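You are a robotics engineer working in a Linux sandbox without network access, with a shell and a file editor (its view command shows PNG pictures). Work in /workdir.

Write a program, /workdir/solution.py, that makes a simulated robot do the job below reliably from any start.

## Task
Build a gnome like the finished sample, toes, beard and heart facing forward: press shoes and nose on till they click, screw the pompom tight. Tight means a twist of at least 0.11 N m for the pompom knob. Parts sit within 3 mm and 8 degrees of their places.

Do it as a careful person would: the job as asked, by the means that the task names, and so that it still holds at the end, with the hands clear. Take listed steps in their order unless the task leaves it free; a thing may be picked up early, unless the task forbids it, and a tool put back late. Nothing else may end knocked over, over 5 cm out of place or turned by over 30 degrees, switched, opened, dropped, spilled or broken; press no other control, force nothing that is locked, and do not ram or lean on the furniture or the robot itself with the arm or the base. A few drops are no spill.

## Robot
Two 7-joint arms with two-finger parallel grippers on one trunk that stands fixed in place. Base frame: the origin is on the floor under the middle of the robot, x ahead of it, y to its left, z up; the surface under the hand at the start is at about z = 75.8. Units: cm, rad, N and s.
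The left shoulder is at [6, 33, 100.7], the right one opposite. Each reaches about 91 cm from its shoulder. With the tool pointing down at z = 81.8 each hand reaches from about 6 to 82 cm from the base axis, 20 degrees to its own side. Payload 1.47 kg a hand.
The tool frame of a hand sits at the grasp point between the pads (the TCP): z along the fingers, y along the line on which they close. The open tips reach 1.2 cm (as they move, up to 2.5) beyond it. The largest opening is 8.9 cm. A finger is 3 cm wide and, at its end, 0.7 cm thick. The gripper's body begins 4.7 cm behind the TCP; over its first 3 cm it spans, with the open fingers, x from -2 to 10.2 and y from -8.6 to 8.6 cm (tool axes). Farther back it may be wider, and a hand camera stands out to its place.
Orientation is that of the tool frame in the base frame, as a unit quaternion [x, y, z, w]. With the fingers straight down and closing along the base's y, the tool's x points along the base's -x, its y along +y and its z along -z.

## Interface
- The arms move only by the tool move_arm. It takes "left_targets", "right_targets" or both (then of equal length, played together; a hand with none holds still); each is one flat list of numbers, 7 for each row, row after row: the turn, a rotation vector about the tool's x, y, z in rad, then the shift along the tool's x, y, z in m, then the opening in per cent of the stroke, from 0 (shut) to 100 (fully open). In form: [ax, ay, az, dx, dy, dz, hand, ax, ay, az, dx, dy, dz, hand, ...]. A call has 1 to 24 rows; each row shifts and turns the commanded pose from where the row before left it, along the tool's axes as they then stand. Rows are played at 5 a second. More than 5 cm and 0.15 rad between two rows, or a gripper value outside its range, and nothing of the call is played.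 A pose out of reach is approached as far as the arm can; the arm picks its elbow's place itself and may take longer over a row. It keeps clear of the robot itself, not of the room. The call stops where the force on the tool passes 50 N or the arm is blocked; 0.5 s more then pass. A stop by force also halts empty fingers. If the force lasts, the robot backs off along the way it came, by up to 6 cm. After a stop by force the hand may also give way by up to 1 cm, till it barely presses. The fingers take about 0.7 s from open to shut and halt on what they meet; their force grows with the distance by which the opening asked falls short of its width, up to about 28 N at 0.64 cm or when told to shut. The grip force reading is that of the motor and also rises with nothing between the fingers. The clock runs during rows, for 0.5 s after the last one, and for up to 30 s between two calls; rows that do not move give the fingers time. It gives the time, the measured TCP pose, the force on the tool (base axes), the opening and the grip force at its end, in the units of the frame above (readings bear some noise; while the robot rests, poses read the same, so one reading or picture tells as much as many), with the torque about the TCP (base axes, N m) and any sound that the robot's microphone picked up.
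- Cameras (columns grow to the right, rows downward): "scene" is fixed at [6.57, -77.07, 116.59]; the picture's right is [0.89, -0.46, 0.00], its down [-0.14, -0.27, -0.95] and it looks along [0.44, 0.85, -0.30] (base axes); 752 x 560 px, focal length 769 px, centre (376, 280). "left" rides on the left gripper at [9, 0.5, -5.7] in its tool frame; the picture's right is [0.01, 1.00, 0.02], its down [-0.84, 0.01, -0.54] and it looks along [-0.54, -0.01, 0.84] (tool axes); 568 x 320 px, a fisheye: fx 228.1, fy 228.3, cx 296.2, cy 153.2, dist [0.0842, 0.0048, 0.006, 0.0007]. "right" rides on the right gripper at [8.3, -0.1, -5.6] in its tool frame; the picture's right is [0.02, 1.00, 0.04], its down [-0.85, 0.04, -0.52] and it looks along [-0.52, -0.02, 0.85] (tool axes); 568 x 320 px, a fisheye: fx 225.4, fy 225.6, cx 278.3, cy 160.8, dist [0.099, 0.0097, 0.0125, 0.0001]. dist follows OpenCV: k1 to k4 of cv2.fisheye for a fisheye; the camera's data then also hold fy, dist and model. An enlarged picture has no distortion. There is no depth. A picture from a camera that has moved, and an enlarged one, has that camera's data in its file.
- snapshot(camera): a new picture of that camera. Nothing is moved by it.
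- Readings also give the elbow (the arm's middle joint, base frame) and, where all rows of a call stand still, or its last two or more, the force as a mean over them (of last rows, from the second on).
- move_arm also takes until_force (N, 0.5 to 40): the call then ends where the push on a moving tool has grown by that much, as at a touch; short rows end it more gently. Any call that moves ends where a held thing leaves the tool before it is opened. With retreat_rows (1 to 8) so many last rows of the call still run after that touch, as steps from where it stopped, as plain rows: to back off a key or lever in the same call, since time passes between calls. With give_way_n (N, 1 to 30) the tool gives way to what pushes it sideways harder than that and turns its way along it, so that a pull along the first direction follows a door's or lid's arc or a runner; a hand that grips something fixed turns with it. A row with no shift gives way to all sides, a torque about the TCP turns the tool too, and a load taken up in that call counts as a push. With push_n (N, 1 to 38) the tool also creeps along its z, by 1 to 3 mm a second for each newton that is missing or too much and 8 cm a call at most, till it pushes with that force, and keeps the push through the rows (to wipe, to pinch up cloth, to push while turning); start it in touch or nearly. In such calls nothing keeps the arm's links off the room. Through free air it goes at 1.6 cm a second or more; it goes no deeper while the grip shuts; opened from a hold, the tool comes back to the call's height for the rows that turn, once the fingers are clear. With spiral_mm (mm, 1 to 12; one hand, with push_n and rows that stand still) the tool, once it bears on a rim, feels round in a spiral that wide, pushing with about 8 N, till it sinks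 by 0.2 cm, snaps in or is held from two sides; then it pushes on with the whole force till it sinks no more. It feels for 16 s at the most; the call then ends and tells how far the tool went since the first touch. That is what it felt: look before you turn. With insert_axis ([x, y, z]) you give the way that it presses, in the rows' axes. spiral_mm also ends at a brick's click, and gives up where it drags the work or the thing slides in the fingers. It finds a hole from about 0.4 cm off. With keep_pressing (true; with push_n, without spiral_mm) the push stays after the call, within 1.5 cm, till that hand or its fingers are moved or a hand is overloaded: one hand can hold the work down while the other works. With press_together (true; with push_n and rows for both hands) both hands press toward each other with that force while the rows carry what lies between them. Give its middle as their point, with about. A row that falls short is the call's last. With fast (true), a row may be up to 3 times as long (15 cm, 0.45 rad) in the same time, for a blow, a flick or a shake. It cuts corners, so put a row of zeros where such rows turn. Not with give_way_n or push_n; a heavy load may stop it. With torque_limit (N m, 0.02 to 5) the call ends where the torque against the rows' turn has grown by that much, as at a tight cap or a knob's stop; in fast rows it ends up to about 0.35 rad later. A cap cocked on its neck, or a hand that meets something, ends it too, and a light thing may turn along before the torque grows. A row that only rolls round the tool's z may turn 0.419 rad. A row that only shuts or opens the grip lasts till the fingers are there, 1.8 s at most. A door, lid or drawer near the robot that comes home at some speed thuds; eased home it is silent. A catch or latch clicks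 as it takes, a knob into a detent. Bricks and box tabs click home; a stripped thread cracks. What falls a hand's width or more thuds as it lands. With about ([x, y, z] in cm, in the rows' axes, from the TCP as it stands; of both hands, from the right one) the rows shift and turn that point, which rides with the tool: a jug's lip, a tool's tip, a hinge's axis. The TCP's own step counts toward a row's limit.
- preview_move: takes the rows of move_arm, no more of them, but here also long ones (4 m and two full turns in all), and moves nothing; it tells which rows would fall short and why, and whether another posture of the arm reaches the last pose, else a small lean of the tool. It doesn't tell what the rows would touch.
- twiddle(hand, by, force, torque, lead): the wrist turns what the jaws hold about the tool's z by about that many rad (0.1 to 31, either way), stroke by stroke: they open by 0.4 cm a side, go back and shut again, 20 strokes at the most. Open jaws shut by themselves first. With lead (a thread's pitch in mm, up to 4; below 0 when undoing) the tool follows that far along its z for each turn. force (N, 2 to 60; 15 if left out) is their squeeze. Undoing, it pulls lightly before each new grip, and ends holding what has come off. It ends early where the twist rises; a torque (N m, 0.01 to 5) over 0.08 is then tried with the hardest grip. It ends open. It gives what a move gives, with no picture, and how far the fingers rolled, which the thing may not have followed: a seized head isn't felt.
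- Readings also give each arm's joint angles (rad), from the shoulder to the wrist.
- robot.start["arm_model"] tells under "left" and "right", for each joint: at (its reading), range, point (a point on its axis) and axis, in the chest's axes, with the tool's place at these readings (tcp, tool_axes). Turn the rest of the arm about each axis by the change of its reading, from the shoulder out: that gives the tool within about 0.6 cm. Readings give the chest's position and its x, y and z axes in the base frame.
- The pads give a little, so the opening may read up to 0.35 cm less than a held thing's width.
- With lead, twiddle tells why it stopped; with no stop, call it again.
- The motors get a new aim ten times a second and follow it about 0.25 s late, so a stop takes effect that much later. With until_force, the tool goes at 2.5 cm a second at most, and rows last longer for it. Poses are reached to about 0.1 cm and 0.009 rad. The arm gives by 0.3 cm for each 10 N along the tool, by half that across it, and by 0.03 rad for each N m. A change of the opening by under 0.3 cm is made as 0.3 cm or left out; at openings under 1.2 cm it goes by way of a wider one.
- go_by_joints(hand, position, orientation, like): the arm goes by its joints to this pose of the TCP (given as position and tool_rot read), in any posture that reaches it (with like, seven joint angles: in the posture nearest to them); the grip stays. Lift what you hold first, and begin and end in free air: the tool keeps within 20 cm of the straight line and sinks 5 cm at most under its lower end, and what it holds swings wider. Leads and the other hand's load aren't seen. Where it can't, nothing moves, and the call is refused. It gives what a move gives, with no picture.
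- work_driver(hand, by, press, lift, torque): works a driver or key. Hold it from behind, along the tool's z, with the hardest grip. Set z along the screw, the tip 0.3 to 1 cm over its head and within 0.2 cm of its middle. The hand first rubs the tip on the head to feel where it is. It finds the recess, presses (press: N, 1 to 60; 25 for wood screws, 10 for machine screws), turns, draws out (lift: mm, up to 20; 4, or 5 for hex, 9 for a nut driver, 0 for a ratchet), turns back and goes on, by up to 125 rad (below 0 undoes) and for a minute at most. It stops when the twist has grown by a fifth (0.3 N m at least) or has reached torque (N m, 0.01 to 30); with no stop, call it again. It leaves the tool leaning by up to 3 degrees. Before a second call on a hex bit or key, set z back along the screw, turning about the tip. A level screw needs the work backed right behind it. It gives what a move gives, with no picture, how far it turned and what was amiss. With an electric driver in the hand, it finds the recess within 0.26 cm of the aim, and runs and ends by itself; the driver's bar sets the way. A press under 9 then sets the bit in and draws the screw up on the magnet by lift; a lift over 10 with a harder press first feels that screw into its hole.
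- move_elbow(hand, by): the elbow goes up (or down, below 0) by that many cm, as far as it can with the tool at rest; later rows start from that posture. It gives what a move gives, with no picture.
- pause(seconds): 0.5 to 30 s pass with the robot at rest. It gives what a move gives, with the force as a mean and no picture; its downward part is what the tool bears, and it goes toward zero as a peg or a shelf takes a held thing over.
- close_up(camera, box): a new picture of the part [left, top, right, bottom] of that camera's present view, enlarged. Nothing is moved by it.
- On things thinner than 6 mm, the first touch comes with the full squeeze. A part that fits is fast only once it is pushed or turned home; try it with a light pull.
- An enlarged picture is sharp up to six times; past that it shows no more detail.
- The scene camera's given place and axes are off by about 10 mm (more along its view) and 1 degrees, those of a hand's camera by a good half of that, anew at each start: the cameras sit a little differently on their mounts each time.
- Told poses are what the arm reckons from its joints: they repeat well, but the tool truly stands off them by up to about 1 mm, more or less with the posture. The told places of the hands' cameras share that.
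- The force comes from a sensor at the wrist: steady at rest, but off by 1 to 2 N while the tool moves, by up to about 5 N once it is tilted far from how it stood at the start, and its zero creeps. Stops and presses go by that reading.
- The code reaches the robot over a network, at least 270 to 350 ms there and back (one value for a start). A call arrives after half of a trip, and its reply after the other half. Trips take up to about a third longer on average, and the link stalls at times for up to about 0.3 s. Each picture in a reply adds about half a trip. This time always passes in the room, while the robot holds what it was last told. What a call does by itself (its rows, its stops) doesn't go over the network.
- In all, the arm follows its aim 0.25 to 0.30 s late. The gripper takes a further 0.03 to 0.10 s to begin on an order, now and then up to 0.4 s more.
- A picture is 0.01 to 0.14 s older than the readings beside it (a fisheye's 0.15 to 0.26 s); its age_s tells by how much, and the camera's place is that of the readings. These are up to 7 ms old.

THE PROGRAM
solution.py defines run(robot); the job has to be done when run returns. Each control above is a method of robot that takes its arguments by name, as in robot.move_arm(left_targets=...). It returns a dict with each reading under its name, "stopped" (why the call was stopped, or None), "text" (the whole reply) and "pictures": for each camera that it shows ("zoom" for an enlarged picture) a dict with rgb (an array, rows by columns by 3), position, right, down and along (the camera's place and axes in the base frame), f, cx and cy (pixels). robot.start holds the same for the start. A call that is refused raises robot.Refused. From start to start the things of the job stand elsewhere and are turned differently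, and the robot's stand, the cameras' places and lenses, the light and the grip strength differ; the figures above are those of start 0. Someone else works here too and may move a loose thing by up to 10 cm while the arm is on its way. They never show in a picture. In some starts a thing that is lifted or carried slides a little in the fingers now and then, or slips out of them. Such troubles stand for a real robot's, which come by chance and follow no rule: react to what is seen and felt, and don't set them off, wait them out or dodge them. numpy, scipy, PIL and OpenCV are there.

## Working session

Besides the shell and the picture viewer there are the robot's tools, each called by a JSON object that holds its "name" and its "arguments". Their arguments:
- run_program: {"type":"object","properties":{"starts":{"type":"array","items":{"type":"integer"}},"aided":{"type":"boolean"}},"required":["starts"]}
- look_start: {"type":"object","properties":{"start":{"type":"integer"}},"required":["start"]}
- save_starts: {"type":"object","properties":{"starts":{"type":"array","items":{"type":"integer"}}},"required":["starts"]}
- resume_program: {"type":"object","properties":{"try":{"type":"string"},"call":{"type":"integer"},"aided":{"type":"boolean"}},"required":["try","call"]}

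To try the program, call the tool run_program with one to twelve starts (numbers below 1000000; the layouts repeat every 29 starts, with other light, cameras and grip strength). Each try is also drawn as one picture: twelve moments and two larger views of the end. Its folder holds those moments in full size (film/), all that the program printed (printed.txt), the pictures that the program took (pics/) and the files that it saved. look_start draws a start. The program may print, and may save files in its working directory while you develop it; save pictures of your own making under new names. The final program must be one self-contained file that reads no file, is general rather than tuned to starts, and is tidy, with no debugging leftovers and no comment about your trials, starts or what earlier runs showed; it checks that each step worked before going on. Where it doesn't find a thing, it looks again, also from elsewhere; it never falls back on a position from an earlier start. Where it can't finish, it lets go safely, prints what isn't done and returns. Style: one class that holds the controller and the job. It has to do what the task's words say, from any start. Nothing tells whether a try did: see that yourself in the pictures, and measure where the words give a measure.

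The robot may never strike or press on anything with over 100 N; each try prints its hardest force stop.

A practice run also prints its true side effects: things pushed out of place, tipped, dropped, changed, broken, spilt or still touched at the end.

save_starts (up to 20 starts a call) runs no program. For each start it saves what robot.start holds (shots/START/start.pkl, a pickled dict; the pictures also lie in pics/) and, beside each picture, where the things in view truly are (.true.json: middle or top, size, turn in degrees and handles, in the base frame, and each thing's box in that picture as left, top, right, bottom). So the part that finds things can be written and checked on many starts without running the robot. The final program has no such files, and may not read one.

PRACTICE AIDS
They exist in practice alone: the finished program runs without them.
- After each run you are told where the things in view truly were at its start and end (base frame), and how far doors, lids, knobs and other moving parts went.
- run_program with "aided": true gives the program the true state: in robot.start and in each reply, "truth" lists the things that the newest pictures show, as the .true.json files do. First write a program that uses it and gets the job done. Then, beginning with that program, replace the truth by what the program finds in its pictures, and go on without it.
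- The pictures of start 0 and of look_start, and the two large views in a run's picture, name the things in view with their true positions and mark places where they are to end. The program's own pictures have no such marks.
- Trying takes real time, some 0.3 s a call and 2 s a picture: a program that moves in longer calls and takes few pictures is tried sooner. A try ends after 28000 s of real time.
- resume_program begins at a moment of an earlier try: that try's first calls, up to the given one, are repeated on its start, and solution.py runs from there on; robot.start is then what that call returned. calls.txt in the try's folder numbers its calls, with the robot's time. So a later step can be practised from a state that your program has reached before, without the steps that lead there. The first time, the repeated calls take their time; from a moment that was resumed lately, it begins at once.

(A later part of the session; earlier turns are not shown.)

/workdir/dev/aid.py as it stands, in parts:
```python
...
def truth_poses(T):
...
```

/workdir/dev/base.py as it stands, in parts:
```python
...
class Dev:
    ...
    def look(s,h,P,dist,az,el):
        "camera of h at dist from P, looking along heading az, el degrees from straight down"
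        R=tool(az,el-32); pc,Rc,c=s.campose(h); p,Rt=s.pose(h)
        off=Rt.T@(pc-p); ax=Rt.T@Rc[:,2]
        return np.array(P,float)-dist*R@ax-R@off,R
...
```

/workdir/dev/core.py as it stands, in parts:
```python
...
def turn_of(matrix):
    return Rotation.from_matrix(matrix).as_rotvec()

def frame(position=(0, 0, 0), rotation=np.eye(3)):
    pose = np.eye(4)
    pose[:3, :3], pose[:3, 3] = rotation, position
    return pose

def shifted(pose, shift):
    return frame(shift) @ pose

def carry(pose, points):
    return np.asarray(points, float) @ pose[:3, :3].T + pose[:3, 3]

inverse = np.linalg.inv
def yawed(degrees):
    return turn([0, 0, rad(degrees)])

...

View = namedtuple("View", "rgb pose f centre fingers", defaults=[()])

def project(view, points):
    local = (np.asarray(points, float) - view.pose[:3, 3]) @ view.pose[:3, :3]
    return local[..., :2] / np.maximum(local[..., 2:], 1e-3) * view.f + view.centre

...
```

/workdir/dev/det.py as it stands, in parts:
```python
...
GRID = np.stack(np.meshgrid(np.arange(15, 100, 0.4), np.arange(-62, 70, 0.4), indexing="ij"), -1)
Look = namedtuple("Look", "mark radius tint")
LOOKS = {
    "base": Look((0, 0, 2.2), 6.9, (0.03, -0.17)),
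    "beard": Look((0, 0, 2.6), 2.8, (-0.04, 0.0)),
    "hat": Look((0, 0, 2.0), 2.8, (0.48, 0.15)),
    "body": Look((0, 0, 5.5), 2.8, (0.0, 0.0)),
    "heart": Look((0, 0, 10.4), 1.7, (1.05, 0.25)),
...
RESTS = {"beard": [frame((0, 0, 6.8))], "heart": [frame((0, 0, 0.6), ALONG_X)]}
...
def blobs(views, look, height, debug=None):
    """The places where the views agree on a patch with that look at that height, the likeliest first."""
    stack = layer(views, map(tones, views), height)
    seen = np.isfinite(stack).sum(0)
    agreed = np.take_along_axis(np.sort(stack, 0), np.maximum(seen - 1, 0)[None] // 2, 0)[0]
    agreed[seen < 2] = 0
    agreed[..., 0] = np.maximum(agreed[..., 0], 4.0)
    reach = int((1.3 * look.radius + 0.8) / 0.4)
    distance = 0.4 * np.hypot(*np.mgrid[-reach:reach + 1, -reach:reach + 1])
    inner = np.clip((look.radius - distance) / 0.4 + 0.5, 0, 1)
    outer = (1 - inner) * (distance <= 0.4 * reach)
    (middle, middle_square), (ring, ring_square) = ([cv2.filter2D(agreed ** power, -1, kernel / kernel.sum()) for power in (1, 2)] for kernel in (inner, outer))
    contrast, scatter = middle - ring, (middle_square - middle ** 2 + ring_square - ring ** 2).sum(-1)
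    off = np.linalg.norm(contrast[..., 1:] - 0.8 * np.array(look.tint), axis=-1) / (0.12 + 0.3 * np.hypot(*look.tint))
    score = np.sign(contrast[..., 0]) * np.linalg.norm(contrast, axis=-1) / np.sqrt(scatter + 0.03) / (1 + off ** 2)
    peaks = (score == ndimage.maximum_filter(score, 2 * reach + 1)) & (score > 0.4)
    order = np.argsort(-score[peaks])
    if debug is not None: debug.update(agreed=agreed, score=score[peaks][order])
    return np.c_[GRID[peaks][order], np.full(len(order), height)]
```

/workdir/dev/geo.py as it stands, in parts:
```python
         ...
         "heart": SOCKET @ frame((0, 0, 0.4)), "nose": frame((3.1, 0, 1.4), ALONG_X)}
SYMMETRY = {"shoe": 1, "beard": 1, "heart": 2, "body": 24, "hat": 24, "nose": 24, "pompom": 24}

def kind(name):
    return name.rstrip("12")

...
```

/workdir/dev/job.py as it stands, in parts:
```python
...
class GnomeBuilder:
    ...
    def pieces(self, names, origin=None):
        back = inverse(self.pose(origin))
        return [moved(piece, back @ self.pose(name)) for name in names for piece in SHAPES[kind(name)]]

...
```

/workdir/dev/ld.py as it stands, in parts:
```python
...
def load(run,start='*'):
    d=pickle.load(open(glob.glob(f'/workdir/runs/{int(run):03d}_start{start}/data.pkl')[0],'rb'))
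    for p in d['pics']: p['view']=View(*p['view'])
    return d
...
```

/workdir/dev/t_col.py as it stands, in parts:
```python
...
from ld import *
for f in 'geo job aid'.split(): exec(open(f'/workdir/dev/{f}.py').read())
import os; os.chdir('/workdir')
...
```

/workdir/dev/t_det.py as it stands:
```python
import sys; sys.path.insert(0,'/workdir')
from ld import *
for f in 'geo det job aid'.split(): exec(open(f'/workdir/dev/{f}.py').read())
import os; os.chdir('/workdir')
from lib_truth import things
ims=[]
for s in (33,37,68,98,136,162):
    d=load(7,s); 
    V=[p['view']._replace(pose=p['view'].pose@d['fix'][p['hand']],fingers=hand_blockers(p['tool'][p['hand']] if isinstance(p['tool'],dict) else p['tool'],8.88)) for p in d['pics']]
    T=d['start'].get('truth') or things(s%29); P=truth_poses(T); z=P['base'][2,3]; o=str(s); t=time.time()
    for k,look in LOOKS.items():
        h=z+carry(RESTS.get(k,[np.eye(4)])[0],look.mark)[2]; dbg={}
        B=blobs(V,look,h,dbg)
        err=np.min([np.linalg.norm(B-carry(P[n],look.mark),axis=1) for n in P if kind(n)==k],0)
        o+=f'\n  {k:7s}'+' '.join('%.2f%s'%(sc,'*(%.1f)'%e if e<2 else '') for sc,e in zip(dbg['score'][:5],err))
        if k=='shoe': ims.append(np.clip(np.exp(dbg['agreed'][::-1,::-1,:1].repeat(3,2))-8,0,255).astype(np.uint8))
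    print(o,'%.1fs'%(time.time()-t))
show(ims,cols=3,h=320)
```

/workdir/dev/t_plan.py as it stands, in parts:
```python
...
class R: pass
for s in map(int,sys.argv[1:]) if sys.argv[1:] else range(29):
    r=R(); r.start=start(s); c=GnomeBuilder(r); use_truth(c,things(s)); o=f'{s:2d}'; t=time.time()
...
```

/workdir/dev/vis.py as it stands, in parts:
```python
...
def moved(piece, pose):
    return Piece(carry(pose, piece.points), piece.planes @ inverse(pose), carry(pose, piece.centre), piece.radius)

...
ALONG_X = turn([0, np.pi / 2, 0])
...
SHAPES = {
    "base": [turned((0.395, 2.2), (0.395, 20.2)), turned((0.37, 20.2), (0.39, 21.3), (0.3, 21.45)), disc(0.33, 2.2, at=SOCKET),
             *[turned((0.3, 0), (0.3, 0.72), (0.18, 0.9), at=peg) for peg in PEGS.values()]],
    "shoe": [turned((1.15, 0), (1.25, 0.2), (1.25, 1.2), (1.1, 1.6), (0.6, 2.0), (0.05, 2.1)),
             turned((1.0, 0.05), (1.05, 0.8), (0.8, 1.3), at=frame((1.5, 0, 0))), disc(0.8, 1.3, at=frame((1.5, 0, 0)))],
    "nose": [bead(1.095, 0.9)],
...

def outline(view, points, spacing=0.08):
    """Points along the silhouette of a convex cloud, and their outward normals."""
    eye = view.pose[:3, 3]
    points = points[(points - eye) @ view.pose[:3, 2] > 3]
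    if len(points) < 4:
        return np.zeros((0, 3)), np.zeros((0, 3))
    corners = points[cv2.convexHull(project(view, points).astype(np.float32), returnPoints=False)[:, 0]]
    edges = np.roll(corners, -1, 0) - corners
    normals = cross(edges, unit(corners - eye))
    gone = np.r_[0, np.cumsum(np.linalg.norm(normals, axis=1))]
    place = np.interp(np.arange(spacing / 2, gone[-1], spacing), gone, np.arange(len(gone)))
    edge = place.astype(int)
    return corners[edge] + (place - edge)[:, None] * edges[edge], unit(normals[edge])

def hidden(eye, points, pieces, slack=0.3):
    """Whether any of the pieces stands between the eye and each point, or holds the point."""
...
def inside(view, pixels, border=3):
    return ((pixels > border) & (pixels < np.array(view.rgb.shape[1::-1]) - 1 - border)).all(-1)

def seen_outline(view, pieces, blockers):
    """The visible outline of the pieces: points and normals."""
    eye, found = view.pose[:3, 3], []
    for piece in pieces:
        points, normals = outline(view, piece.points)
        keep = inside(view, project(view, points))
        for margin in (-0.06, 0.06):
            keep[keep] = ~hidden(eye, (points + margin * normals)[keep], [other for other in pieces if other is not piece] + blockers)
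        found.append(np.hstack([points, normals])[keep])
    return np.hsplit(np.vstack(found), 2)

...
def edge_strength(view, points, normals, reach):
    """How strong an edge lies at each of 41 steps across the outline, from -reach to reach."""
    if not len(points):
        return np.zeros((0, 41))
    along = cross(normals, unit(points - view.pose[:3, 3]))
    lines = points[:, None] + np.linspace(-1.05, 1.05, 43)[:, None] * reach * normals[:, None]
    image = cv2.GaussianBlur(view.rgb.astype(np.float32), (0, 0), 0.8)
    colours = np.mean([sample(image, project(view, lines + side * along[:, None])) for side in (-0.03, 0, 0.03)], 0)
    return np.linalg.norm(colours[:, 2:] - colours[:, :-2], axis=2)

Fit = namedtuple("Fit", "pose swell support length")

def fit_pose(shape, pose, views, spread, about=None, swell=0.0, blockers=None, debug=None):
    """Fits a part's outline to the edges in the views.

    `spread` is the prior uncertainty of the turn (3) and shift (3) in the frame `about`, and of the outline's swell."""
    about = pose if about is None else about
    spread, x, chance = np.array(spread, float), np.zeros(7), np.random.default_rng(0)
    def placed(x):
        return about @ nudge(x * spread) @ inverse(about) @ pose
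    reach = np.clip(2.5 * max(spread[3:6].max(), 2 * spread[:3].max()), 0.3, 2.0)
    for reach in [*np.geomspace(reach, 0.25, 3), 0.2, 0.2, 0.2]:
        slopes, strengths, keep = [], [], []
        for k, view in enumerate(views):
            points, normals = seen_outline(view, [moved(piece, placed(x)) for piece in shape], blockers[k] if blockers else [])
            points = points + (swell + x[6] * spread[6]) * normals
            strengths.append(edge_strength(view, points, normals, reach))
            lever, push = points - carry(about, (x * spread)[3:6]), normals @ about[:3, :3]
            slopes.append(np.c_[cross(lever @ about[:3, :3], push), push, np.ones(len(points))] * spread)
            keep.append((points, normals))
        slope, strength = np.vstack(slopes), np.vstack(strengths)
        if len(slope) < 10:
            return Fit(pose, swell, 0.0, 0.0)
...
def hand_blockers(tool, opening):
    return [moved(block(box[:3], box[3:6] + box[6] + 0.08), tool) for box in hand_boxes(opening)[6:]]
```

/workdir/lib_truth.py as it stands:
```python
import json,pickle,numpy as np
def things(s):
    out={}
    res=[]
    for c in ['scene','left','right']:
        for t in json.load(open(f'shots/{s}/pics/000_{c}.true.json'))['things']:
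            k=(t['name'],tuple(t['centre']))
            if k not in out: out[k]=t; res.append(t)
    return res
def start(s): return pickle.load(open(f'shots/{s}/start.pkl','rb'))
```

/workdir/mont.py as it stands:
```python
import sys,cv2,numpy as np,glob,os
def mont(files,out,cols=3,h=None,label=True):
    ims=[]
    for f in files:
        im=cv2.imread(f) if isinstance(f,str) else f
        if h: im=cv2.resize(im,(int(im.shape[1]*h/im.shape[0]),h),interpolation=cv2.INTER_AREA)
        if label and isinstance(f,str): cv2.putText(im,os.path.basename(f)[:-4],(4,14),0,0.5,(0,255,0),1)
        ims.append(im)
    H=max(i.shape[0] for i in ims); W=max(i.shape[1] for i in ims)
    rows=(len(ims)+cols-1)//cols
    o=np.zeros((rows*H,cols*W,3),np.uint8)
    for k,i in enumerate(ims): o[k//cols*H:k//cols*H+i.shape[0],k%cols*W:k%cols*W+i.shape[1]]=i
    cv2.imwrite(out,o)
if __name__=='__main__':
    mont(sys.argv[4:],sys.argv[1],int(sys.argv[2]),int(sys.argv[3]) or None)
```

View /workdir/pics/a.png

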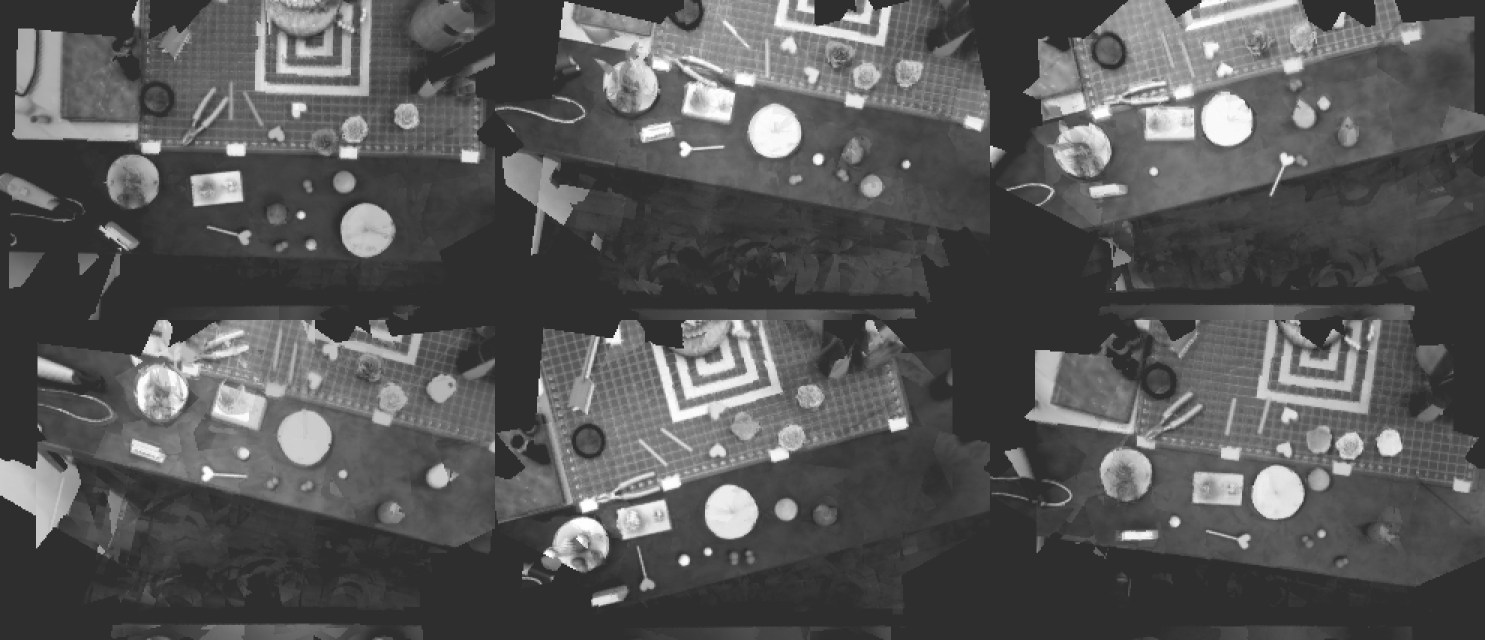

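```bash
cd /workdir/dev && python - <<'E'
s=open('det.py').read()
s=s.replace('Look = namedtuple("Look", "mark radius tint")','Look = namedtuple("Look", "mark radius tint sign", defaults=[1])')
s=s.replace('"beard": Look((0, 0, 2.6), 2.8, (-0.04, 0.0)),','"beard": Look((0, 0, 2.6), 0.45, (0.05, -0.05), -1),')
s=s.replace('score = np.sign(contrast[..., 0])','score = look.sign * np.sign(contrast[..., 0])')
s+='''
def evidence(views, pieces):
    """How well the pieces' outline lies on edges, the holes and pegs counting as much as the large pieces."""
    merits = []
    for view in views:
        points, normals = seen_outline(view, pieces, list(view.fingers))
        strength = edge_strength(view, points[::2], normals[::2], 0.3).max(1)
        merits.append((strength / (strength + 12) - 0.3).sum())
    return sum(merits)

def facing(views, point, count):
    """The views that show the point best."""
    seeing = [view for view in views if inside(view, project(view, point), 30) and not hidden(view.pose[:3, 3], point[None], view.fingers)[0]]
    return sorted(seeing, key=lambda view: np.linalg.norm(view.pose[:3, 3] - point) / view.f)[:count]

def recognise(views, name, rest, point):
    """The fit of the part in that resting pose with its mark at the point, turned as suits the views best."""
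    shape, views = SHAPES[kind(name)], facing(views, point, 5)
    pose = shifted(rest, point - carry(rest, LOOKS[kind(name)].mark))
    if len(views) < 2:
        return Fit(pose, 0, 0, 0)
    turning = SYMMETRY[kind(name)] < 3 or abs(rest[2, 2]) < 0.99
    if turning:
        pose = max((frame(point, yawed(yaw)) @ shifted(pose, -point) for yaw in range(0, 360, 6 if name in ("base", "heart") else 15)),
                   key=lambda pose: evidence(views[:3], [moved(piece, pose) for piece in shape]))
    return fit_pose(shape, pose, views, [0.001, 0.001, 0.1 if turning else 0.001, 0.35, 0.35, 0.1, 0.01], frame(point), 0, [list(view.fingers) for view in views])
'''
open('det.py','w').write(s)
s=open('geo.py').read()
s=s.replace('SYMMETRY = {"shoe": 1,','SYMMETRY = {"base": 1, "shoe": 1,')
open('geo.py','w').write(s)
s=open('t_det.py').read()
s=s.replace("""        o+=f'\\n  {k:7s}'+' '.join('%.2f%s'%(sc,'*(%.1f)'%e if e<2 else '') for sc,e in zip(dbg['score'][:5],err))""","""        o+=f'\\n  {k:7s}'; t0=time.time()
        for b,sc,e in zip(B,dbg['score'][:4],err):
            f=recognise(V,k,RESTS.get(k,[np.eye(4)])[0],b); o+=' %.2f/%.2f'%(sc,f.support)
            if e<2:
                D=min((inverse(P[n])@f.pose for n in P if kind(n)==k),key=lambda D:np.linalg.norm(D[:3,3])); o+='*(%.2f %.0f)'%(np.linalg.norm(D[:3,3]),np.degrees(np.linalg.norm(turn_of(D[:3,:3])))*(SYMMETRY[k]<3))
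        o+='  %.0fs'%(time.time()-t0)""")
s=s.replace("for s in (33,37,68,98,136,162)","for s in map(int,sys.argv[1:])")
open('t_det.py','w').write(s)
E
export OMP_NUM_THREADS=1; python t_det.py 33 37 68 > /tmp/a.txt & python t_det.py 98 136 162 >/tmp/b.txt; wait; cat /tmp/a.txt /tmp/b.txt
```

```text
33
  base    2.36/0.87*(0.10 0) 1.19/0.24 1.03/0.16 0.63/0.10  3s
  beard   1.08/0.64*(0.16 47) 1.00/0.13 0.98/0.00 0.95/0.07  4s
  hat     2.41/0.82*(0.12 0) 0.91/0.46 0.85/0.14 0.74/0.14  1s
  body    2.32/0.84*(0.19 0) 1.16/0.00 1.06/0.00 1.05/0.00  0s
  heart   1.48/0.82*(0.17 0) 0.86/0.38 0.41/0.39  3s
  pompom  2.02/1.00*(0.09 0) 0.97/0.04 0.94/0.22 0.91/0.44  0s
  nose    2.13/1.00*(0.16 0) 1.12/0.41 0.93/0.23 0.93/0.23  0s
  shoe    1.28/0.38*(0.21 1) 1.01/0.43*(0.18 0) 0.99/0.50 0.80/0.17  1s 14.0s
37
  base    3.09/0.92*(0.24 0) 1.09/0.24 0.91/0.24 0.56/0.07  3s
  beard   0.96/0.35 0.94/0.20 0.90/0.75*(0.03 0) 0.89/0.00  4s
  hat     1.96/0.87*(0.15 0) 0.84/0.14 0.81/0.42 0.47/0.23  1s
  body    2.19/0.81*(0.18 0) 0.89/0.23 0.85/0.00 0.84/0.00  0s
  heart   1.58/0.91*(0.07 0) 0.57/0.54  2s
  pompom  2.16/1.00*(0.19 0) 1.21/0.00 1.00/0.34 0.94/0.10  0s
  nose    2.43/1.00*(0.11 0) 1.04/0.44 0.81/0.38 0.79/0.00  0s
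  shoe    1.28/0.52*(0.15 0) 1.22/0.48*(0.19 0) 0.86/0.44 0.86/0.44  2s 13.0s
68
  base    1.52/0.94*(0.21 0) 1.13/0.28 0.79/0.20 0.62/0.00  3s
  beard   0.95/0.22 0.95/0.13 0.92/0.07 0.92/0.73*(0.07 0)  6s
  hat     1.22/0.81*(0.20 0) 0.85/0.38 0.76/0.14 0.40/0.00  1s
  body    1.83/0.85*(0.22 0) 1.11/0.00 0.88/0.00 0.85/0.00  0s
  heart   1.58/0.87*(0.20 0) 0.65/0.53  2s
  pompom  1.94/0.99*(0.27 0) 1.52/0.06 1.04/0.11 0.96/0.20  0s
  nose    1.74/0.99*(0.10 0) 1.13/0.00 0.86/0.00 0.80/0.07  0s
  shoe    0.94/0.25*(0.12 1) 0.77/0.33*(0.16 0) 0.71/0.55 0.69/0.43  2s 14.2s
98
  base    1.23/0.23 1.20/0.74*(0.35 0) 0.98/0.21 0.56/0.31  4s
  beard   0.86/0.18 0.84/0.61*(0.09 0) 0.81/0.00 0.80/0.16  4s
  hat     1.63/0.72*(0.19 0) 0.97/0.36 0.85/0.19 0.81/0.00  1s
  body    1.90/0.87*(0.07 0) 0.82/0.00 0.82/0.00 0.81/0.01  0s
  heart   1.30/0.92*(0.15 0) 0.71/0.38 0.49/0.36 0.49/0.39  3s
  pompom  1.73/0.98*(0.10 0) 1.09/0.58 0.98/0.25 0.97/0.17  0s
  nose    1.74/0.95*(0.04 0) 1.04/0.00 0.95/0.49 0.91/0.00  0s
  shoe    1.10/0.59*(0.04 1) 1.07/0.44*(0.07 0) 0.82/0.16 0.68/0.13  1s 15.4s
136
  base    3.01/0.88*(0.14 0) 1.10/0.20 0.90/0.28 0.53/0.35  3s
  beard   1.32/0.27 0.93/0.08 0.92/0.75*(0.13 0) 0.92/0.38  5s
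  hat     2.33/0.91*(0.16 0) 0.76/0.12 0.76/0.44 0.52/0.28  1s
  body    2.01/0.82*(0.12 0) 0.99/0.23 0.84/0.00 0.79/0.00  0s
  heart   1.56/0.79*(0.16 0) 1.11/0.48  2s
  pompom  2.45/1.00*(0.14 0) 0.93/0.00 0.89/0.36 0.89/0.00  0s
  nose    2.12/1.00*(0.19 0) 1.02/0.48 0.96/0.17 0.94/0.00  0s
  shoe    1.42/0.31*(0.12 1) 1.04/0.37*(0.13 1) 0.94/0.51 0.89/0.48  2s 15.1s
162
  base    2.51/0.87*(0.20 0) 1.15/0.14 1.05/0.27 0.54/0.38  4s
  beard   1.04/0.82*(0.06 0) 1.01/0.22 0.91/0.25 0.90/0.29  5s
  hat     2.06/0.90*(0.12 0) 1.08/0.00 0.67/0.34 0.63/0.14  1s
  body    1.66/0.72*(0.12 0) 1.46/0.00 0.92/0.35 0.87/0.00  0s
  heart   1.33/0.88*(0.05 0) 0.78/0.51  2s
  pompom  2.51/0.99*(0.10 0) 1.17/0.00 0.98/0.33 0.95/0.03  0s
  nose    1.80/1.00*(0.04 0) 1.18/0.46 1.02/0.23 0.93/0.29  0s
  shoe    1.10/0.43*(0.10 1) 0.95/0.37*(0.10 0) 0.93/0.36 0.84/0.12  1s 15.0s
```

```bash
cd /workdir/dev && python - <<'E'
s=open('det.py').read()
a=s.index('Look = '); b=s.index('RESTS =')
s=s[:a]+'''Look = namedtuple("Look", "mark radii contrast")
LOOKS = {
    "base": Look((0, 0, 2.2), (6.5, 7.3, 9.5), (0.95, 0.03, -0.17)),
    "beard": Look((0, 0, 2.6), (0.2, 0.9, 2.5), (-1.2, 0.1, -0.1)),
    "hat": Look((0, 0, 2.0), (2.5, 3.2, 4.4), (0.8, 0.48, 0.15)),
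    "body": Look((0, 0, 5.5), (2.6, 3.1, 4.4), (0.7, 0.0, 0.0)),
    "heart": Look((0, 0, 10.4), (1.3, 2.1, 3.0), (0.9, 1.05, 0.25)),
    "pompom": Look((0, 0, 1.3), (1.3, 1.7, 2.7), (0.95, -0.03, -0.02)),
    "nose": Look((0, 0, 0.9), (0.9, 1.3, 2.3), (0.95, 0.08, -0.15)),
    "shoe": Look((0.6, 0, 1.0), (1.2, 1.9, 2.9), (0.4, 0.32, -0.22)),
}
'''+s[b:]
a=s.index('    reach = int((1.3'); b=s.index('    peaks = ')
s=s[:a]+'''    reach = int(look.radii[2] / 0.4)
    distance = 0.4 * np.hypot(*np.mgrid[-reach:reach + 1, -reach:reach + 1])
    kernels = distance <= look.radii[0], (distance >= look.radii[1]) & (distance <= look.radii[2])
    middle, ring, middle_square, ring_square = (cv2.filter2D(agreed ** power, -1, kernel / kernel.sum()) for power in (1, 2) for kernel in kernels)
    scatter = (0.5 * (middle_square - middle ** 2) + 2 * (ring_square - ring ** 2)) @ [1, 3, 3]
    contrast, wanted = (middle - ring) * [1, 2, 2], np.array(look.contrast) * [1, 2, 2]
    share = contrast @ wanted / (wanted @ wanted)
    stray = ((contrast - share[..., None] * wanted) ** 2).sum(-1)
    score = np.tanh(share) / np.sqrt(1 + 6 * (scatter + stray) / (wanted @ wanted))
'''+s[b:]
s=s.replace('score > 0.4','score > 0.15').replace('6 if name in ("base", "heart") else 15','15 if kind(name) == "shoe" else 6').replace('views[:3]','views[:4]')
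open('det.py','w').write(s)
s=open('vis.py').read()
s=s.replace("""    return np.linalg.norm(colours[:, 2:] - colours[:, :-2], axis=2)""","""    pixels = view.f * reach / 10 / np.linalg.norm(points - view.pose[:3, 3], axis=1, keepdims=True)
    return np.linalg.norm(colours[:, 2:] - colours[:, :-2], axis=2) / np.minimum(pixels / 0.6, 1)""")
open('vis.py','w').write(s)
E
export OMP_NUM_THREADS=1; python t_det.py 33 37 68 > /tmp/a.txt & python t_det.py 98 136 162 >/tmp/b.txt; wait; cat /tmp/a.txt /tmp/b.txt
```

```text
33
  base    0.73/0.95*(0.11 0) 0.47/0.34 0.41/0.30 0.23/0.00  4s
  beard   0.65/0.92*(0.16 1) 0.45/0.00 0.42/0.00 0.41/0.00  4s
  hat     0.61/0.98*(0.12 0) 0.41/0.67 0.40/0.25 0.33/0.28  1s
  body    0.67/0.93*(0.20 0) 0.41/0.00 0.32/0.06 0.31/0.00  0s
  heart   0.63/0.92*(0.17 0) 0.49/0.66 0.36/0.00 0.29/0.77  3s
  pompom  0.63/1.00*(0.09 0) 0.40/0.29 0.32/0.15 0.32/0.57  0s
  nose    0.73/1.00*(0.17 0) 0.46/0.82 0.34/0.91 0.32/0.00  0s
  shoe    0.67/0.97*(0.22 1) 0.60/0.95*(0.17 1) 0.35/0.58 0.32/0.57  2s 15.0s
37
  base    0.68/0.96*(0.24 0) 0.35/0.47 0.30/0.48 0.28/0.16  4s
  beard   0.50/0.00 0.39/0.00 0.35/0.90*(0.03 0) 0.34/0.28  8s
  hat     0.56/0.99*(0.15 0) 0.40/0.19 0.38/0.68 0.23/0.00  1s
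  body    0.63/0.90*(0.18 0) 0.30/0.20 0.29/0.00 0.28/0.50  1s
  heart   0.65/0.93*(0.07 0) 0.40/0.78 0.24/0.75 0.22/0.77  4s
  pompom  0.70/1.00*(0.19 0) 0.45/0.00 0.41/0.44 0.32/0.00  0s
  nose    0.75/1.00*(0.12 0) 0.46/0.59 0.34/0.00 0.29/0.96  0s
  shoe    0.68/0.98*(0.18 1) 0.67/0.95*(0.15 1) 0.37/0.76 0.36/0.00  1s 19.8s
68
  base    0.49/0.99*(0.21 0) 0.39/0.39 0.32/0.00 0.25/0.33  3s
  beard   0.47/0.67 0.43/0.62 0.42/0.91*(0.07 0) 0.42/0.67  13s
  hat     0.43/0.99*(0.20 0) 0.39/0.71 0.36/0.32 0.24/0.00  1s
  body    0.56/0.93*(0.22 0) 0.35/0.00 0.30/0.00 0.28/0.00  0s
  heart   0.62/0.92*(0.19 0) 0.41/0.81 0.24/0.78 0.23/0.85  4s
  pompom  0.58/0.99*(0.27 0) 0.50/0.09 0.33/0.10 0.33/0.44  0s
  nose    0.55/1.00*(0.10 0) 0.36/0.00 0.34/0.64 0.32/0.10  0s
  shoe    0.59/0.94*(0.14 2) 0.35/0.55 0.33/0.76*(1.08 157) 0.31/0.76  2s 24.7s
98
  base    0.41/0.91*(0.32 0) 0.38/0.44 0.32/0.54 0.25/0.06  4s
  beard   0.51/0.12 0.48/0.38 0.39/0.40 0.36/0.47  12s
  hat     0.49/0.97*(0.19 0) 0.41/0.69 0.40/0.31 0.30/0.00  1s
  body    0.60/0.94*(0.08 0) 0.30/0.22 0.28/0.23 0.28/0.13  1s
  heart   0.58/0.93*(0.15 0) 0.41/0.67 0.39/0.67 0.35/0.79  3s
  pompom  0.52/0.97*(0.11 0) 0.40/0.38 0.38/0.73 0.38/0.00  0s
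  nose    0.56/0.97*(0.04 0) 0.40/0.00 0.36/0.00 0.35/0.56  0s
  shoe    0.63/0.99*(0.07 0) 0.62/0.95*(0.05 0) 0.33/0.92 0.30/0.52  1s 23.8s
136
  base    0.78/0.96*(0.14 0) 0.38/0.48 0.30/0.50 0.20/0.64  4s
  beard   0.54/0.61 0.53/0.89*(0.13 0) 0.39/0.00 0.39/0.74  10s
  hat     0.58/0.97*(0.16 0) 0.39/0.24 0.39/0.68 0.25/0.56  1s
  body    0.61/0.88*(0.13 0) 0.34/0.27 0.30/0.00 0.29/0.00  0s
  heart   0.65/0.91*(0.17 0) 0.55/0.62 0.30/0.00 0.24/0.58  4s
  pompom  0.77/1.00*(0.14 0) 0.42/0.42 0.32/0.00 0.31/0.00  0s
  nose    0.72/1.00*(0.19 0) 0.46/0.68 0.33/0.93 0.32/0.00  0s
  shoe    0.64/0.97*(0.12 1) 0.60/0.96*(0.13 0) 0.34/0.75 0.34/0.58  2s 22.5s
162
  base    0.56/0.90*(0.20 0) 0.41/0.28 0.37/0.37 0.22/0.54  5s
  beard   0.61/0.93*(0.06 0) 0.42/0.56 0.39/0.65 0.36/0.75  12s
  hat     0.55/0.99*(0.12 0) 0.45/0.00 0.37/0.67 0.34/0.22  1s
  body    0.53/0.87*(0.12 0) 0.44/0.00 0.28/0.57 0.26/0.86  1s
  heart   0.56/0.92*(0.05 0) 0.43/0.71 0.25/0.82 0.25/0.69  5s
  pompom  0.72/1.00*(0.11 0) 0.34/0.00 0.34/0.00 0.32/0.42  0s
  nose    0.57/1.00*(0.04 0) 0.51/0.74 0.35/0.00 0.34/0.00  0s
  shoe    0.61/0.98*(0.12 0) 0.60/0.99*(0.11 0) 0.42/0.57 0.37/0.78  2s 26.5s
```

```bash
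cd /workdir/dev && cat > det.py <<'E'
from scipy import ndimage
CELL = 0.4
GRID = np.stack(np.meshgrid(np.arange(15, 100, CELL), np.arange(-62, 70, CELL), indexing="ij"), -1)
MARKS = {"base": (0, 0, 2.2), "hat": (0, 0, 2.0), "body": (0, 0, 5.5), "beard": (0, 0, 2.6),
         "heart": (0, 0, 10.4), "pompom": (0, 0, 1.3), "nose": (0, 0, 0.9), "shoe": (0.6, 0, 1.0)}
PATCHES = {
    "base": [(6.5, 7.3, 9.5, 0.95, 0.03, -0.17)],
    "hat": [(2.5, 3.2, 4.4, 0.8, 0.48, 0.15)],
    "body": [(2.6, 3.1, 4.4, 0.7, 0.0, 0.0)],
    "beard": [(0.2, 0.9, 2.5, -1.0, 0.1, -0.1), (2.6, 3.1, 4.4, 0.5, -0.08, 0.06)],
    "heart": [(1.3, 2.1, 3.0, 0.9, 1.05, 0.25)],
    "pompom": [(1.3, 1.7, 2.7, 0.95, -0.03, -0.02)],
    "nose": [(0.9, 1.3, 2.3, 0.95, 0.08, -0.15)],
    "shoe": [(1.2, 1.9, 2.9, 0.4, 0.32, -0.22)],
}
RESTS = {"beard": [frame((0, 0, 6.8))], "heart": [frame((0, 0, 0.6), ALONG_X)]}

def paint(image, view, pieces, value, border):
    for piece in pieces:
        ahead = piece.points[(piece.points - view.pose[:3, 3]) @ view.pose[:3, 2] > 1]
        if len(ahead):
            hull = cv2.convexHull(np.rint(np.clip(project(view, ahead), -9999, 9999)).astype(np.int32))
            cv2.fillConvexPoly(image, hull, value)
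            cv2.polylines(image, [hull], True, value, border)
    return image

def tones(view):
    """Brightness, redness and blueness on a log scale; NaN where the view is covered."""
    red, green, blue = cv2.split(np.log(cv2.GaussianBlur(view.rgb.astype(np.float32), (0, 0), 1.5) + 8))
    return paint(cv2.merge([np.maximum(red, 4), red - green, blue - green]), view, view.covers, [np.nan] * 3, 5)

def layer(views, images, height, grid=GRID):
    """What each image shows at the grid's points at that height; NaN where it does not see them."""
    points = np.dstack([grid, np.full(grid.shape[:2], height)])
    return np.array([cv2.remap(image, np.clip(project(view, points), -9, 9999).astype(np.float32), None, cv2.INTER_NEAREST, borderValue=[np.nan] * 3)
                     for view, image in zip(views, images)])

def blobs(views, patches, height):
    """The places where the views agree on such patches at that height, with their scores, the likeliest first."""
    stack = layer(views, map(tones, views), height)
    count = np.isfinite(stack).sum(0)
    seen = (count >= 2).astype(np.float32)
    agreed = np.nan_to_num(np.take_along_axis(np.sort(stack, 0), np.maximum(count - 1, 0)[None] // 2, 0)[0])
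    score = seen[..., 0] * np.minimum(count[..., 0] / 4, 1) ** 0.3
    for inner, gap, outer, *contrast in patches:
        reach = int(outer / CELL)
        distance = CELL * np.hypot(*np.mgrid[-reach:reach + 1, -reach:reach + 1])
        means, scatter = [], 0
        for kernel, weight in (distance <= inner, 0.5), ((distance >= gap) & (distance <= outer), 2):
            share, first, second = (cv2.filter2D(seen * agreed ** power, -1, kernel / kernel.sum()) for power in range(3))
            means.append(first / np.maximum(share, 0.01))
            scatter = scatter + weight * np.abs(second / np.maximum(share, 0.01) - means[-1] ** 2) @ [1, 3, 3] + (1 - share[..., 0]) ** 3
        found, wanted = (means[0] - means[1]) * [1, 2, 2], np.array(contrast) * [1, 2, 2]
        match = found @ wanted / (wanted @ wanted)
        stray = ((found - match[..., None] * wanted) ** 2).sum(-1)
        score = score * (np.tanh(np.maximum(match, 0)) / np.sqrt(1 + 6 * (scatter + stray) / (wanted @ wanted))) ** (1 / len(patches))
    peaks = (score == ndimage.maximum_filter(score, 2 * reach + 1)) & (score > 0.25)
    return sorted(zip(score[peaks], np.c_[GRID[peaks], np.full(peaks.sum(), height)]), key=lambda peak: -peak[0])

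def evidence(views, pieces):
    """How much of the pieces' outline lies on edges."""
    strength = np.concatenate([edge_strength(view, *seen_outline(view, pieces, 0.16), 0.3).max(1) for view in views])
    return (strength / (strength + 20) - 0.3).sum()

def facing(views, point):
    """The views that show the point, the closest first."""
    seeing = [view for view in views if inside(view, project(view, point), 30) and not hidden(view.pose[:3, 3], point[None], view.covers)[0]]
    return sorted(seeing, key=lambda view: np.linalg.norm(view.pose[:3, 3] - point) / view.f)

def recognise(views, name, rest, point):
    """The fit of the part in that resting pose with its mark at the point, turned as suits the views best."""
    shape, views = SHAPES[kind(name)], facing(views, point)[:5]
    pose = shifted(rest, point - carry(rest, MARKS[kind(name)]))
    if len(views) < 2:
        return Fit(pose, 0, 0, 0)
    turning = SYMMETRY[kind(name)] < 3 or abs(rest[2, 2]) < 0.99
    if turning:
        pose = max((frame(point, yawed(yaw)) @ shifted(pose, -point) for yaw in range(0, 360, 6)),
                   key=lambda pose: evidence(views[:4], [moved(piece, pose) for piece in shape]))
    return fit_pose(shape, pose, views, [0.001, 0.001, 0.1 if turning else 0.001, 0.35, 0.35, 0.1, 0.01], frame(point))

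def carve(views, parts, table):
    """Points in all that stands on the table besides the parts: what most views show as warm or bright."""
    grid, heights, masks = GRID[::3, ::3], table + np.arange(1.2, 26, 1.2), []
    for view in views:
        bright, red, blue = cv2.split(tones(view))
        mask = ((red - blue > 0.22) | (red > 0.3) | (bright > 5.1) & (blue < 0.13)) & (bright > 4.1)
        masks.append(paint(np.where(np.isnan(bright), bright, mask), view, parts, 0.4, 9))
    stack = np.array([layer(views, masks, height, grid) for height in heights])
    count = np.isfinite(stack).sum(1)
    solid = (count >= 2) & (np.nansum(stack, 1) > 0.7 * count)
    labels = ndimage.label(ndimage.binary_dilation(solid), np.ones((3, 3, 3)))[0]
    solid &= np.isin(labels, labels[0])
    level, *cell = np.nonzero(np.maximum.accumulate(solid[::-1])[::-1])
    return np.c_[grid[tuple(cell)], heights[level]]
E
python - <<'E'
import re
s=open('core.py').read(); s=s.replace('centre fingers"','centre covers"'); open('core.py','w').write(s)
s=open('vis.py').read()
s=s.replace("def outline(view, points, spacing=0.08)","def outline(view, points, spacing)").replace("def seen_outline(view, pieces, blockers)","def seen_outline(view, pieces, spacing=0.08)").replace("outline(view, piece.points)","outline(view, piece.points, spacing)").replace("is not piece] + blockers)","is not piece] + list(view.covers))").replace(", blockers[k] if blockers else [])",")").replace("blockers=None, ","").replace("for k, view in enumerate(views):","for view in views:")
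open('vis.py','w').write(s)
E
cat > t_det.py <<'E'
import sys; sys.path.insert(0,'/workdir')
from ld import *
for f in 'geo det job aid'.split(): exec(open(f'/workdir/dev/{f}.py').read())
import os; os.chdir('/workdir')
from lib_truth import things
for s in map(int,sys.argv[1:]):
    d=load(7,s); 
    V=[p['view']._replace(pose=p['view'].pose@d['fix'][p['hand']],covers=hand_blockers(p['tool'][p['hand']] if isinstance(p['tool'],dict) else p['tool'],8.88)) for p in d['pics']]
    T=d['start'].get('truth') or things(s%29); P=truth_poses(T); z=P['base'][2,3]; o=str(s); t=time.time(); known=[]
    for k in [*MARKS,'shoe']:
        rest=RESTS.get(k,[np.eye(4)])[0]; W=[v._replace(covers=v.covers+known) for v in V]
        o+=f' |{k}'; R=[]
        for sc,b in blobs(W,PATCHES[k],z+carry(rest,MARKS[k])[2])[:3]:
            f=recognise(W,k,rest,b); o+=' %.2f/%.2f'%(sc,f.support); R.append((sc*f.support**3,f.pose))
            D=min((inverse(P[n])@f.pose for n in P if kind(n)==k),key=lambda D:np.linalg.norm(D[:3,3]))
            if np.linalg.norm(D[:3,3])<2: o+='*(%.2f %.0f)'%(np.linalg.norm(D[:3,3]),np.degrees(np.linalg.norm(turn_of(D[:3,:3])))*(SYMMETRY[k]<3))
        known+=[moved(p,max(R,key=lambda r:r[0])[1]) for p in SHAPES[k]+[SLICE]*(k=='base')]
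    print(o,'%.1fs'%(time.time()-t))
    C=carve(V,known,z); H=np.zeros(GRID[::3,::3].shape[:2]); np.maximum.at(H,tuple(np.rint((C[:,:2]-[15,-62])/1.2).astype(int).T),C[:,2]-z)
    im=np.nan_to_num(np.exp(np.nanmedian(layer(V,map(tones,V),z+1),0))[...,:1]-8).clip(0,255).astype(np.uint8).repeat(3,2)
    H=cv2.resize(H,im.shape[1::-1],interpolation=cv2.INTER_NEAREST); im[H>0]=cv2.applyColorMap((H*10).astype(np.uint8),cv2.COLORMAP_JET)[H>0]
    cv2.imwrite(f'/tmp/c{s}.png',im[::-1,::-1])
E
export OMP_NUM_THREADS=1; python -W ignore t_det.py 33 37 68 > /tmp/a.txt & python -W ignore t_det.py 98 136 162 >/tmp/b.txt; wait; cat /tmp/a.txt /tmp/b.txt; python ../mont.py ../pics/a.png 3 320 /tmp/c{33,37,68,98,136,162}.png
```

```text
33 |base 0.73/0.95*(0.11 0) 0.47/0.34 0.41/0.30 |hat 0.61/0.98*(0.12 0) 0.40/0.67 0.40/0.25 |body 0.67/0.93*(0.20 0) 0.31/0.07 0.27/0.00 |beard 0.46/0.92*(0.16 1) |heart 0.63/0.92*(0.17 0) 0.49/0.66 0.29/0.77 |pompom 0.63/1.00*(0.09 0) 0.40/0.30 0.32/0.57 |nose 0.75/1.00*(0.17 0) 0.34/0.91 0.31/0.94 |shoe 0.67/0.97*(0.22 1) 0.60/0.95*(0.17 1) 0.32/0.61 |shoe 0.60/0.95*(0.17 1) 0.32/0.61 0.29/0.79 21.4s
37 |base 0.68/0.96*(0.24 0) 0.35/0.47 0.30/0.48 |hat 0.55/0.99*(0.15 0) 0.40/0.19 0.38/0.68 |body 0.63/0.90*(0.18 0) 0.30/0.20 0.25/0.50 |beard 0.32/0.90*(0.03 0) |heart 0.66/0.93*(0.07 0) 0.40/0.80 |pompom 0.70/1.00*(0.19 0) 0.41/0.44 0.41/0.00 |nose 0.75/1.00*(0.12 0) 0.30/0.96 0.29/0.96 |shoe 0.67/0.95*(0.15 1) 0.66/0.98*(0.18 1) 0.36/0.88 |shoe 0.67/0.95*(0.15 1) 0.36/0.88 0.33/0.89 19.9s
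68 |base 0.49/0.99*(0.21 0) 0.40/0.39 0.26/0.00 |hat 0.43/0.99*(0.20 0) 0.39/0.71 0.36/0.32 |body 0.55/0.93*(0.22 0) 0.26/0.25 |beard 0.35/0.91*(0.07 0) |heart 0.62/0.92*(0.19 0) 0.41/0.81 |pompom 0.60/0.99*(0.27 0) 0.49/0.09 0.34/0.10 |nose 0.55/1.00*(0.10 0) 0.31/0.10 0.28/0.31 |shoe 0.63/0.97*(0.18 0) 0.59/0.97*(0.12 2) 0.31/0.75 |shoe 0.59/0.97*(0.12 2) 0.31/0.75 0.31/0.85 18.1s
98 |base 0.41/0.91*(0.32 0) 0.38/0.44 0.32/0.54 |hat 0.49/0.97*(0.19 0) 0.41/0.71 0.40/0.31 |body 0.59/0.94*(0.08 0) 0.30/0.22 0.29/0.23 |beard 0.27/0.85*(0.10 0) |heart 0.58/0.93*(0.15 0) 0.39/0.67 0.36/0.00 |pompom 0.52/0.97*(0.11 0) 0.40/0.38 0.35/0.73 |nose 0.56/0.97*(0.04 0) 0.34/0.00 0.32/0.56 |shoe 0.63/0.99*(0.08 0) 0.63/0.95*(0.05 0) 0.32/0.00 |shoe 0.63/0.95*(0.05 0) 0.32/0.00 0.29/0.66 18.1s
136 |base 0.78/0.96*(0.14 0) 0.33/0.48 0.30/0.50 |hat 0.58/0.97*(0.16 0) 0.39/0.24 0.39/0.68 |body 0.61/0.88*(0.13 0) 0.31/0.27 0.28/0.36 |beard 0.41/0.89*(0.13 0) |heart 0.64/0.91*(0.17 0) 0.55/0.62 0.36/0.00 |pompom 0.77/1.00*(0.14 0) 0.42/0.42 0.28/0.80 |nose 0.72/1.00*(0.19 0) 0.33/0.93 0.29/0.61 |shoe 0.63/0.97*(0.12 1) 0.60/0.96*(0.13 0) 0.34/0.76 |shoe 0.64/0.96*(0.13 0) 0.34/0.76 0.32/0.84 19.0s
162 |base 0.56/0.90*(0.20 0) 0.41/0.28 0.37/0.37 |hat 0.55/0.99*(0.12 0) 0.40/0.00 0.37/0.67 |body 0.53/0.87*(0.12 0) 0.35/0.00 0.28/0.57 |beard 0.49/0.93*(0.06 0) |heart 0.56/0.92*(0.05 0) 0.43/0.73 0.25/0.72 |pompom 0.72/1.00*(0.11 0) 0.32/0.38 0.32/0.00 |nose 0.57/1.00*(0.04 0) 0.33/0.33 0.31/0.00 |shoe 0.61/0.98*(0.11 0) 0.60/0.99*(0.11 1) 0.37/0.83 |shoe 0.61/0.98*(0.11 0) 0.37/0.83 0.37/0.75 21.3s
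```

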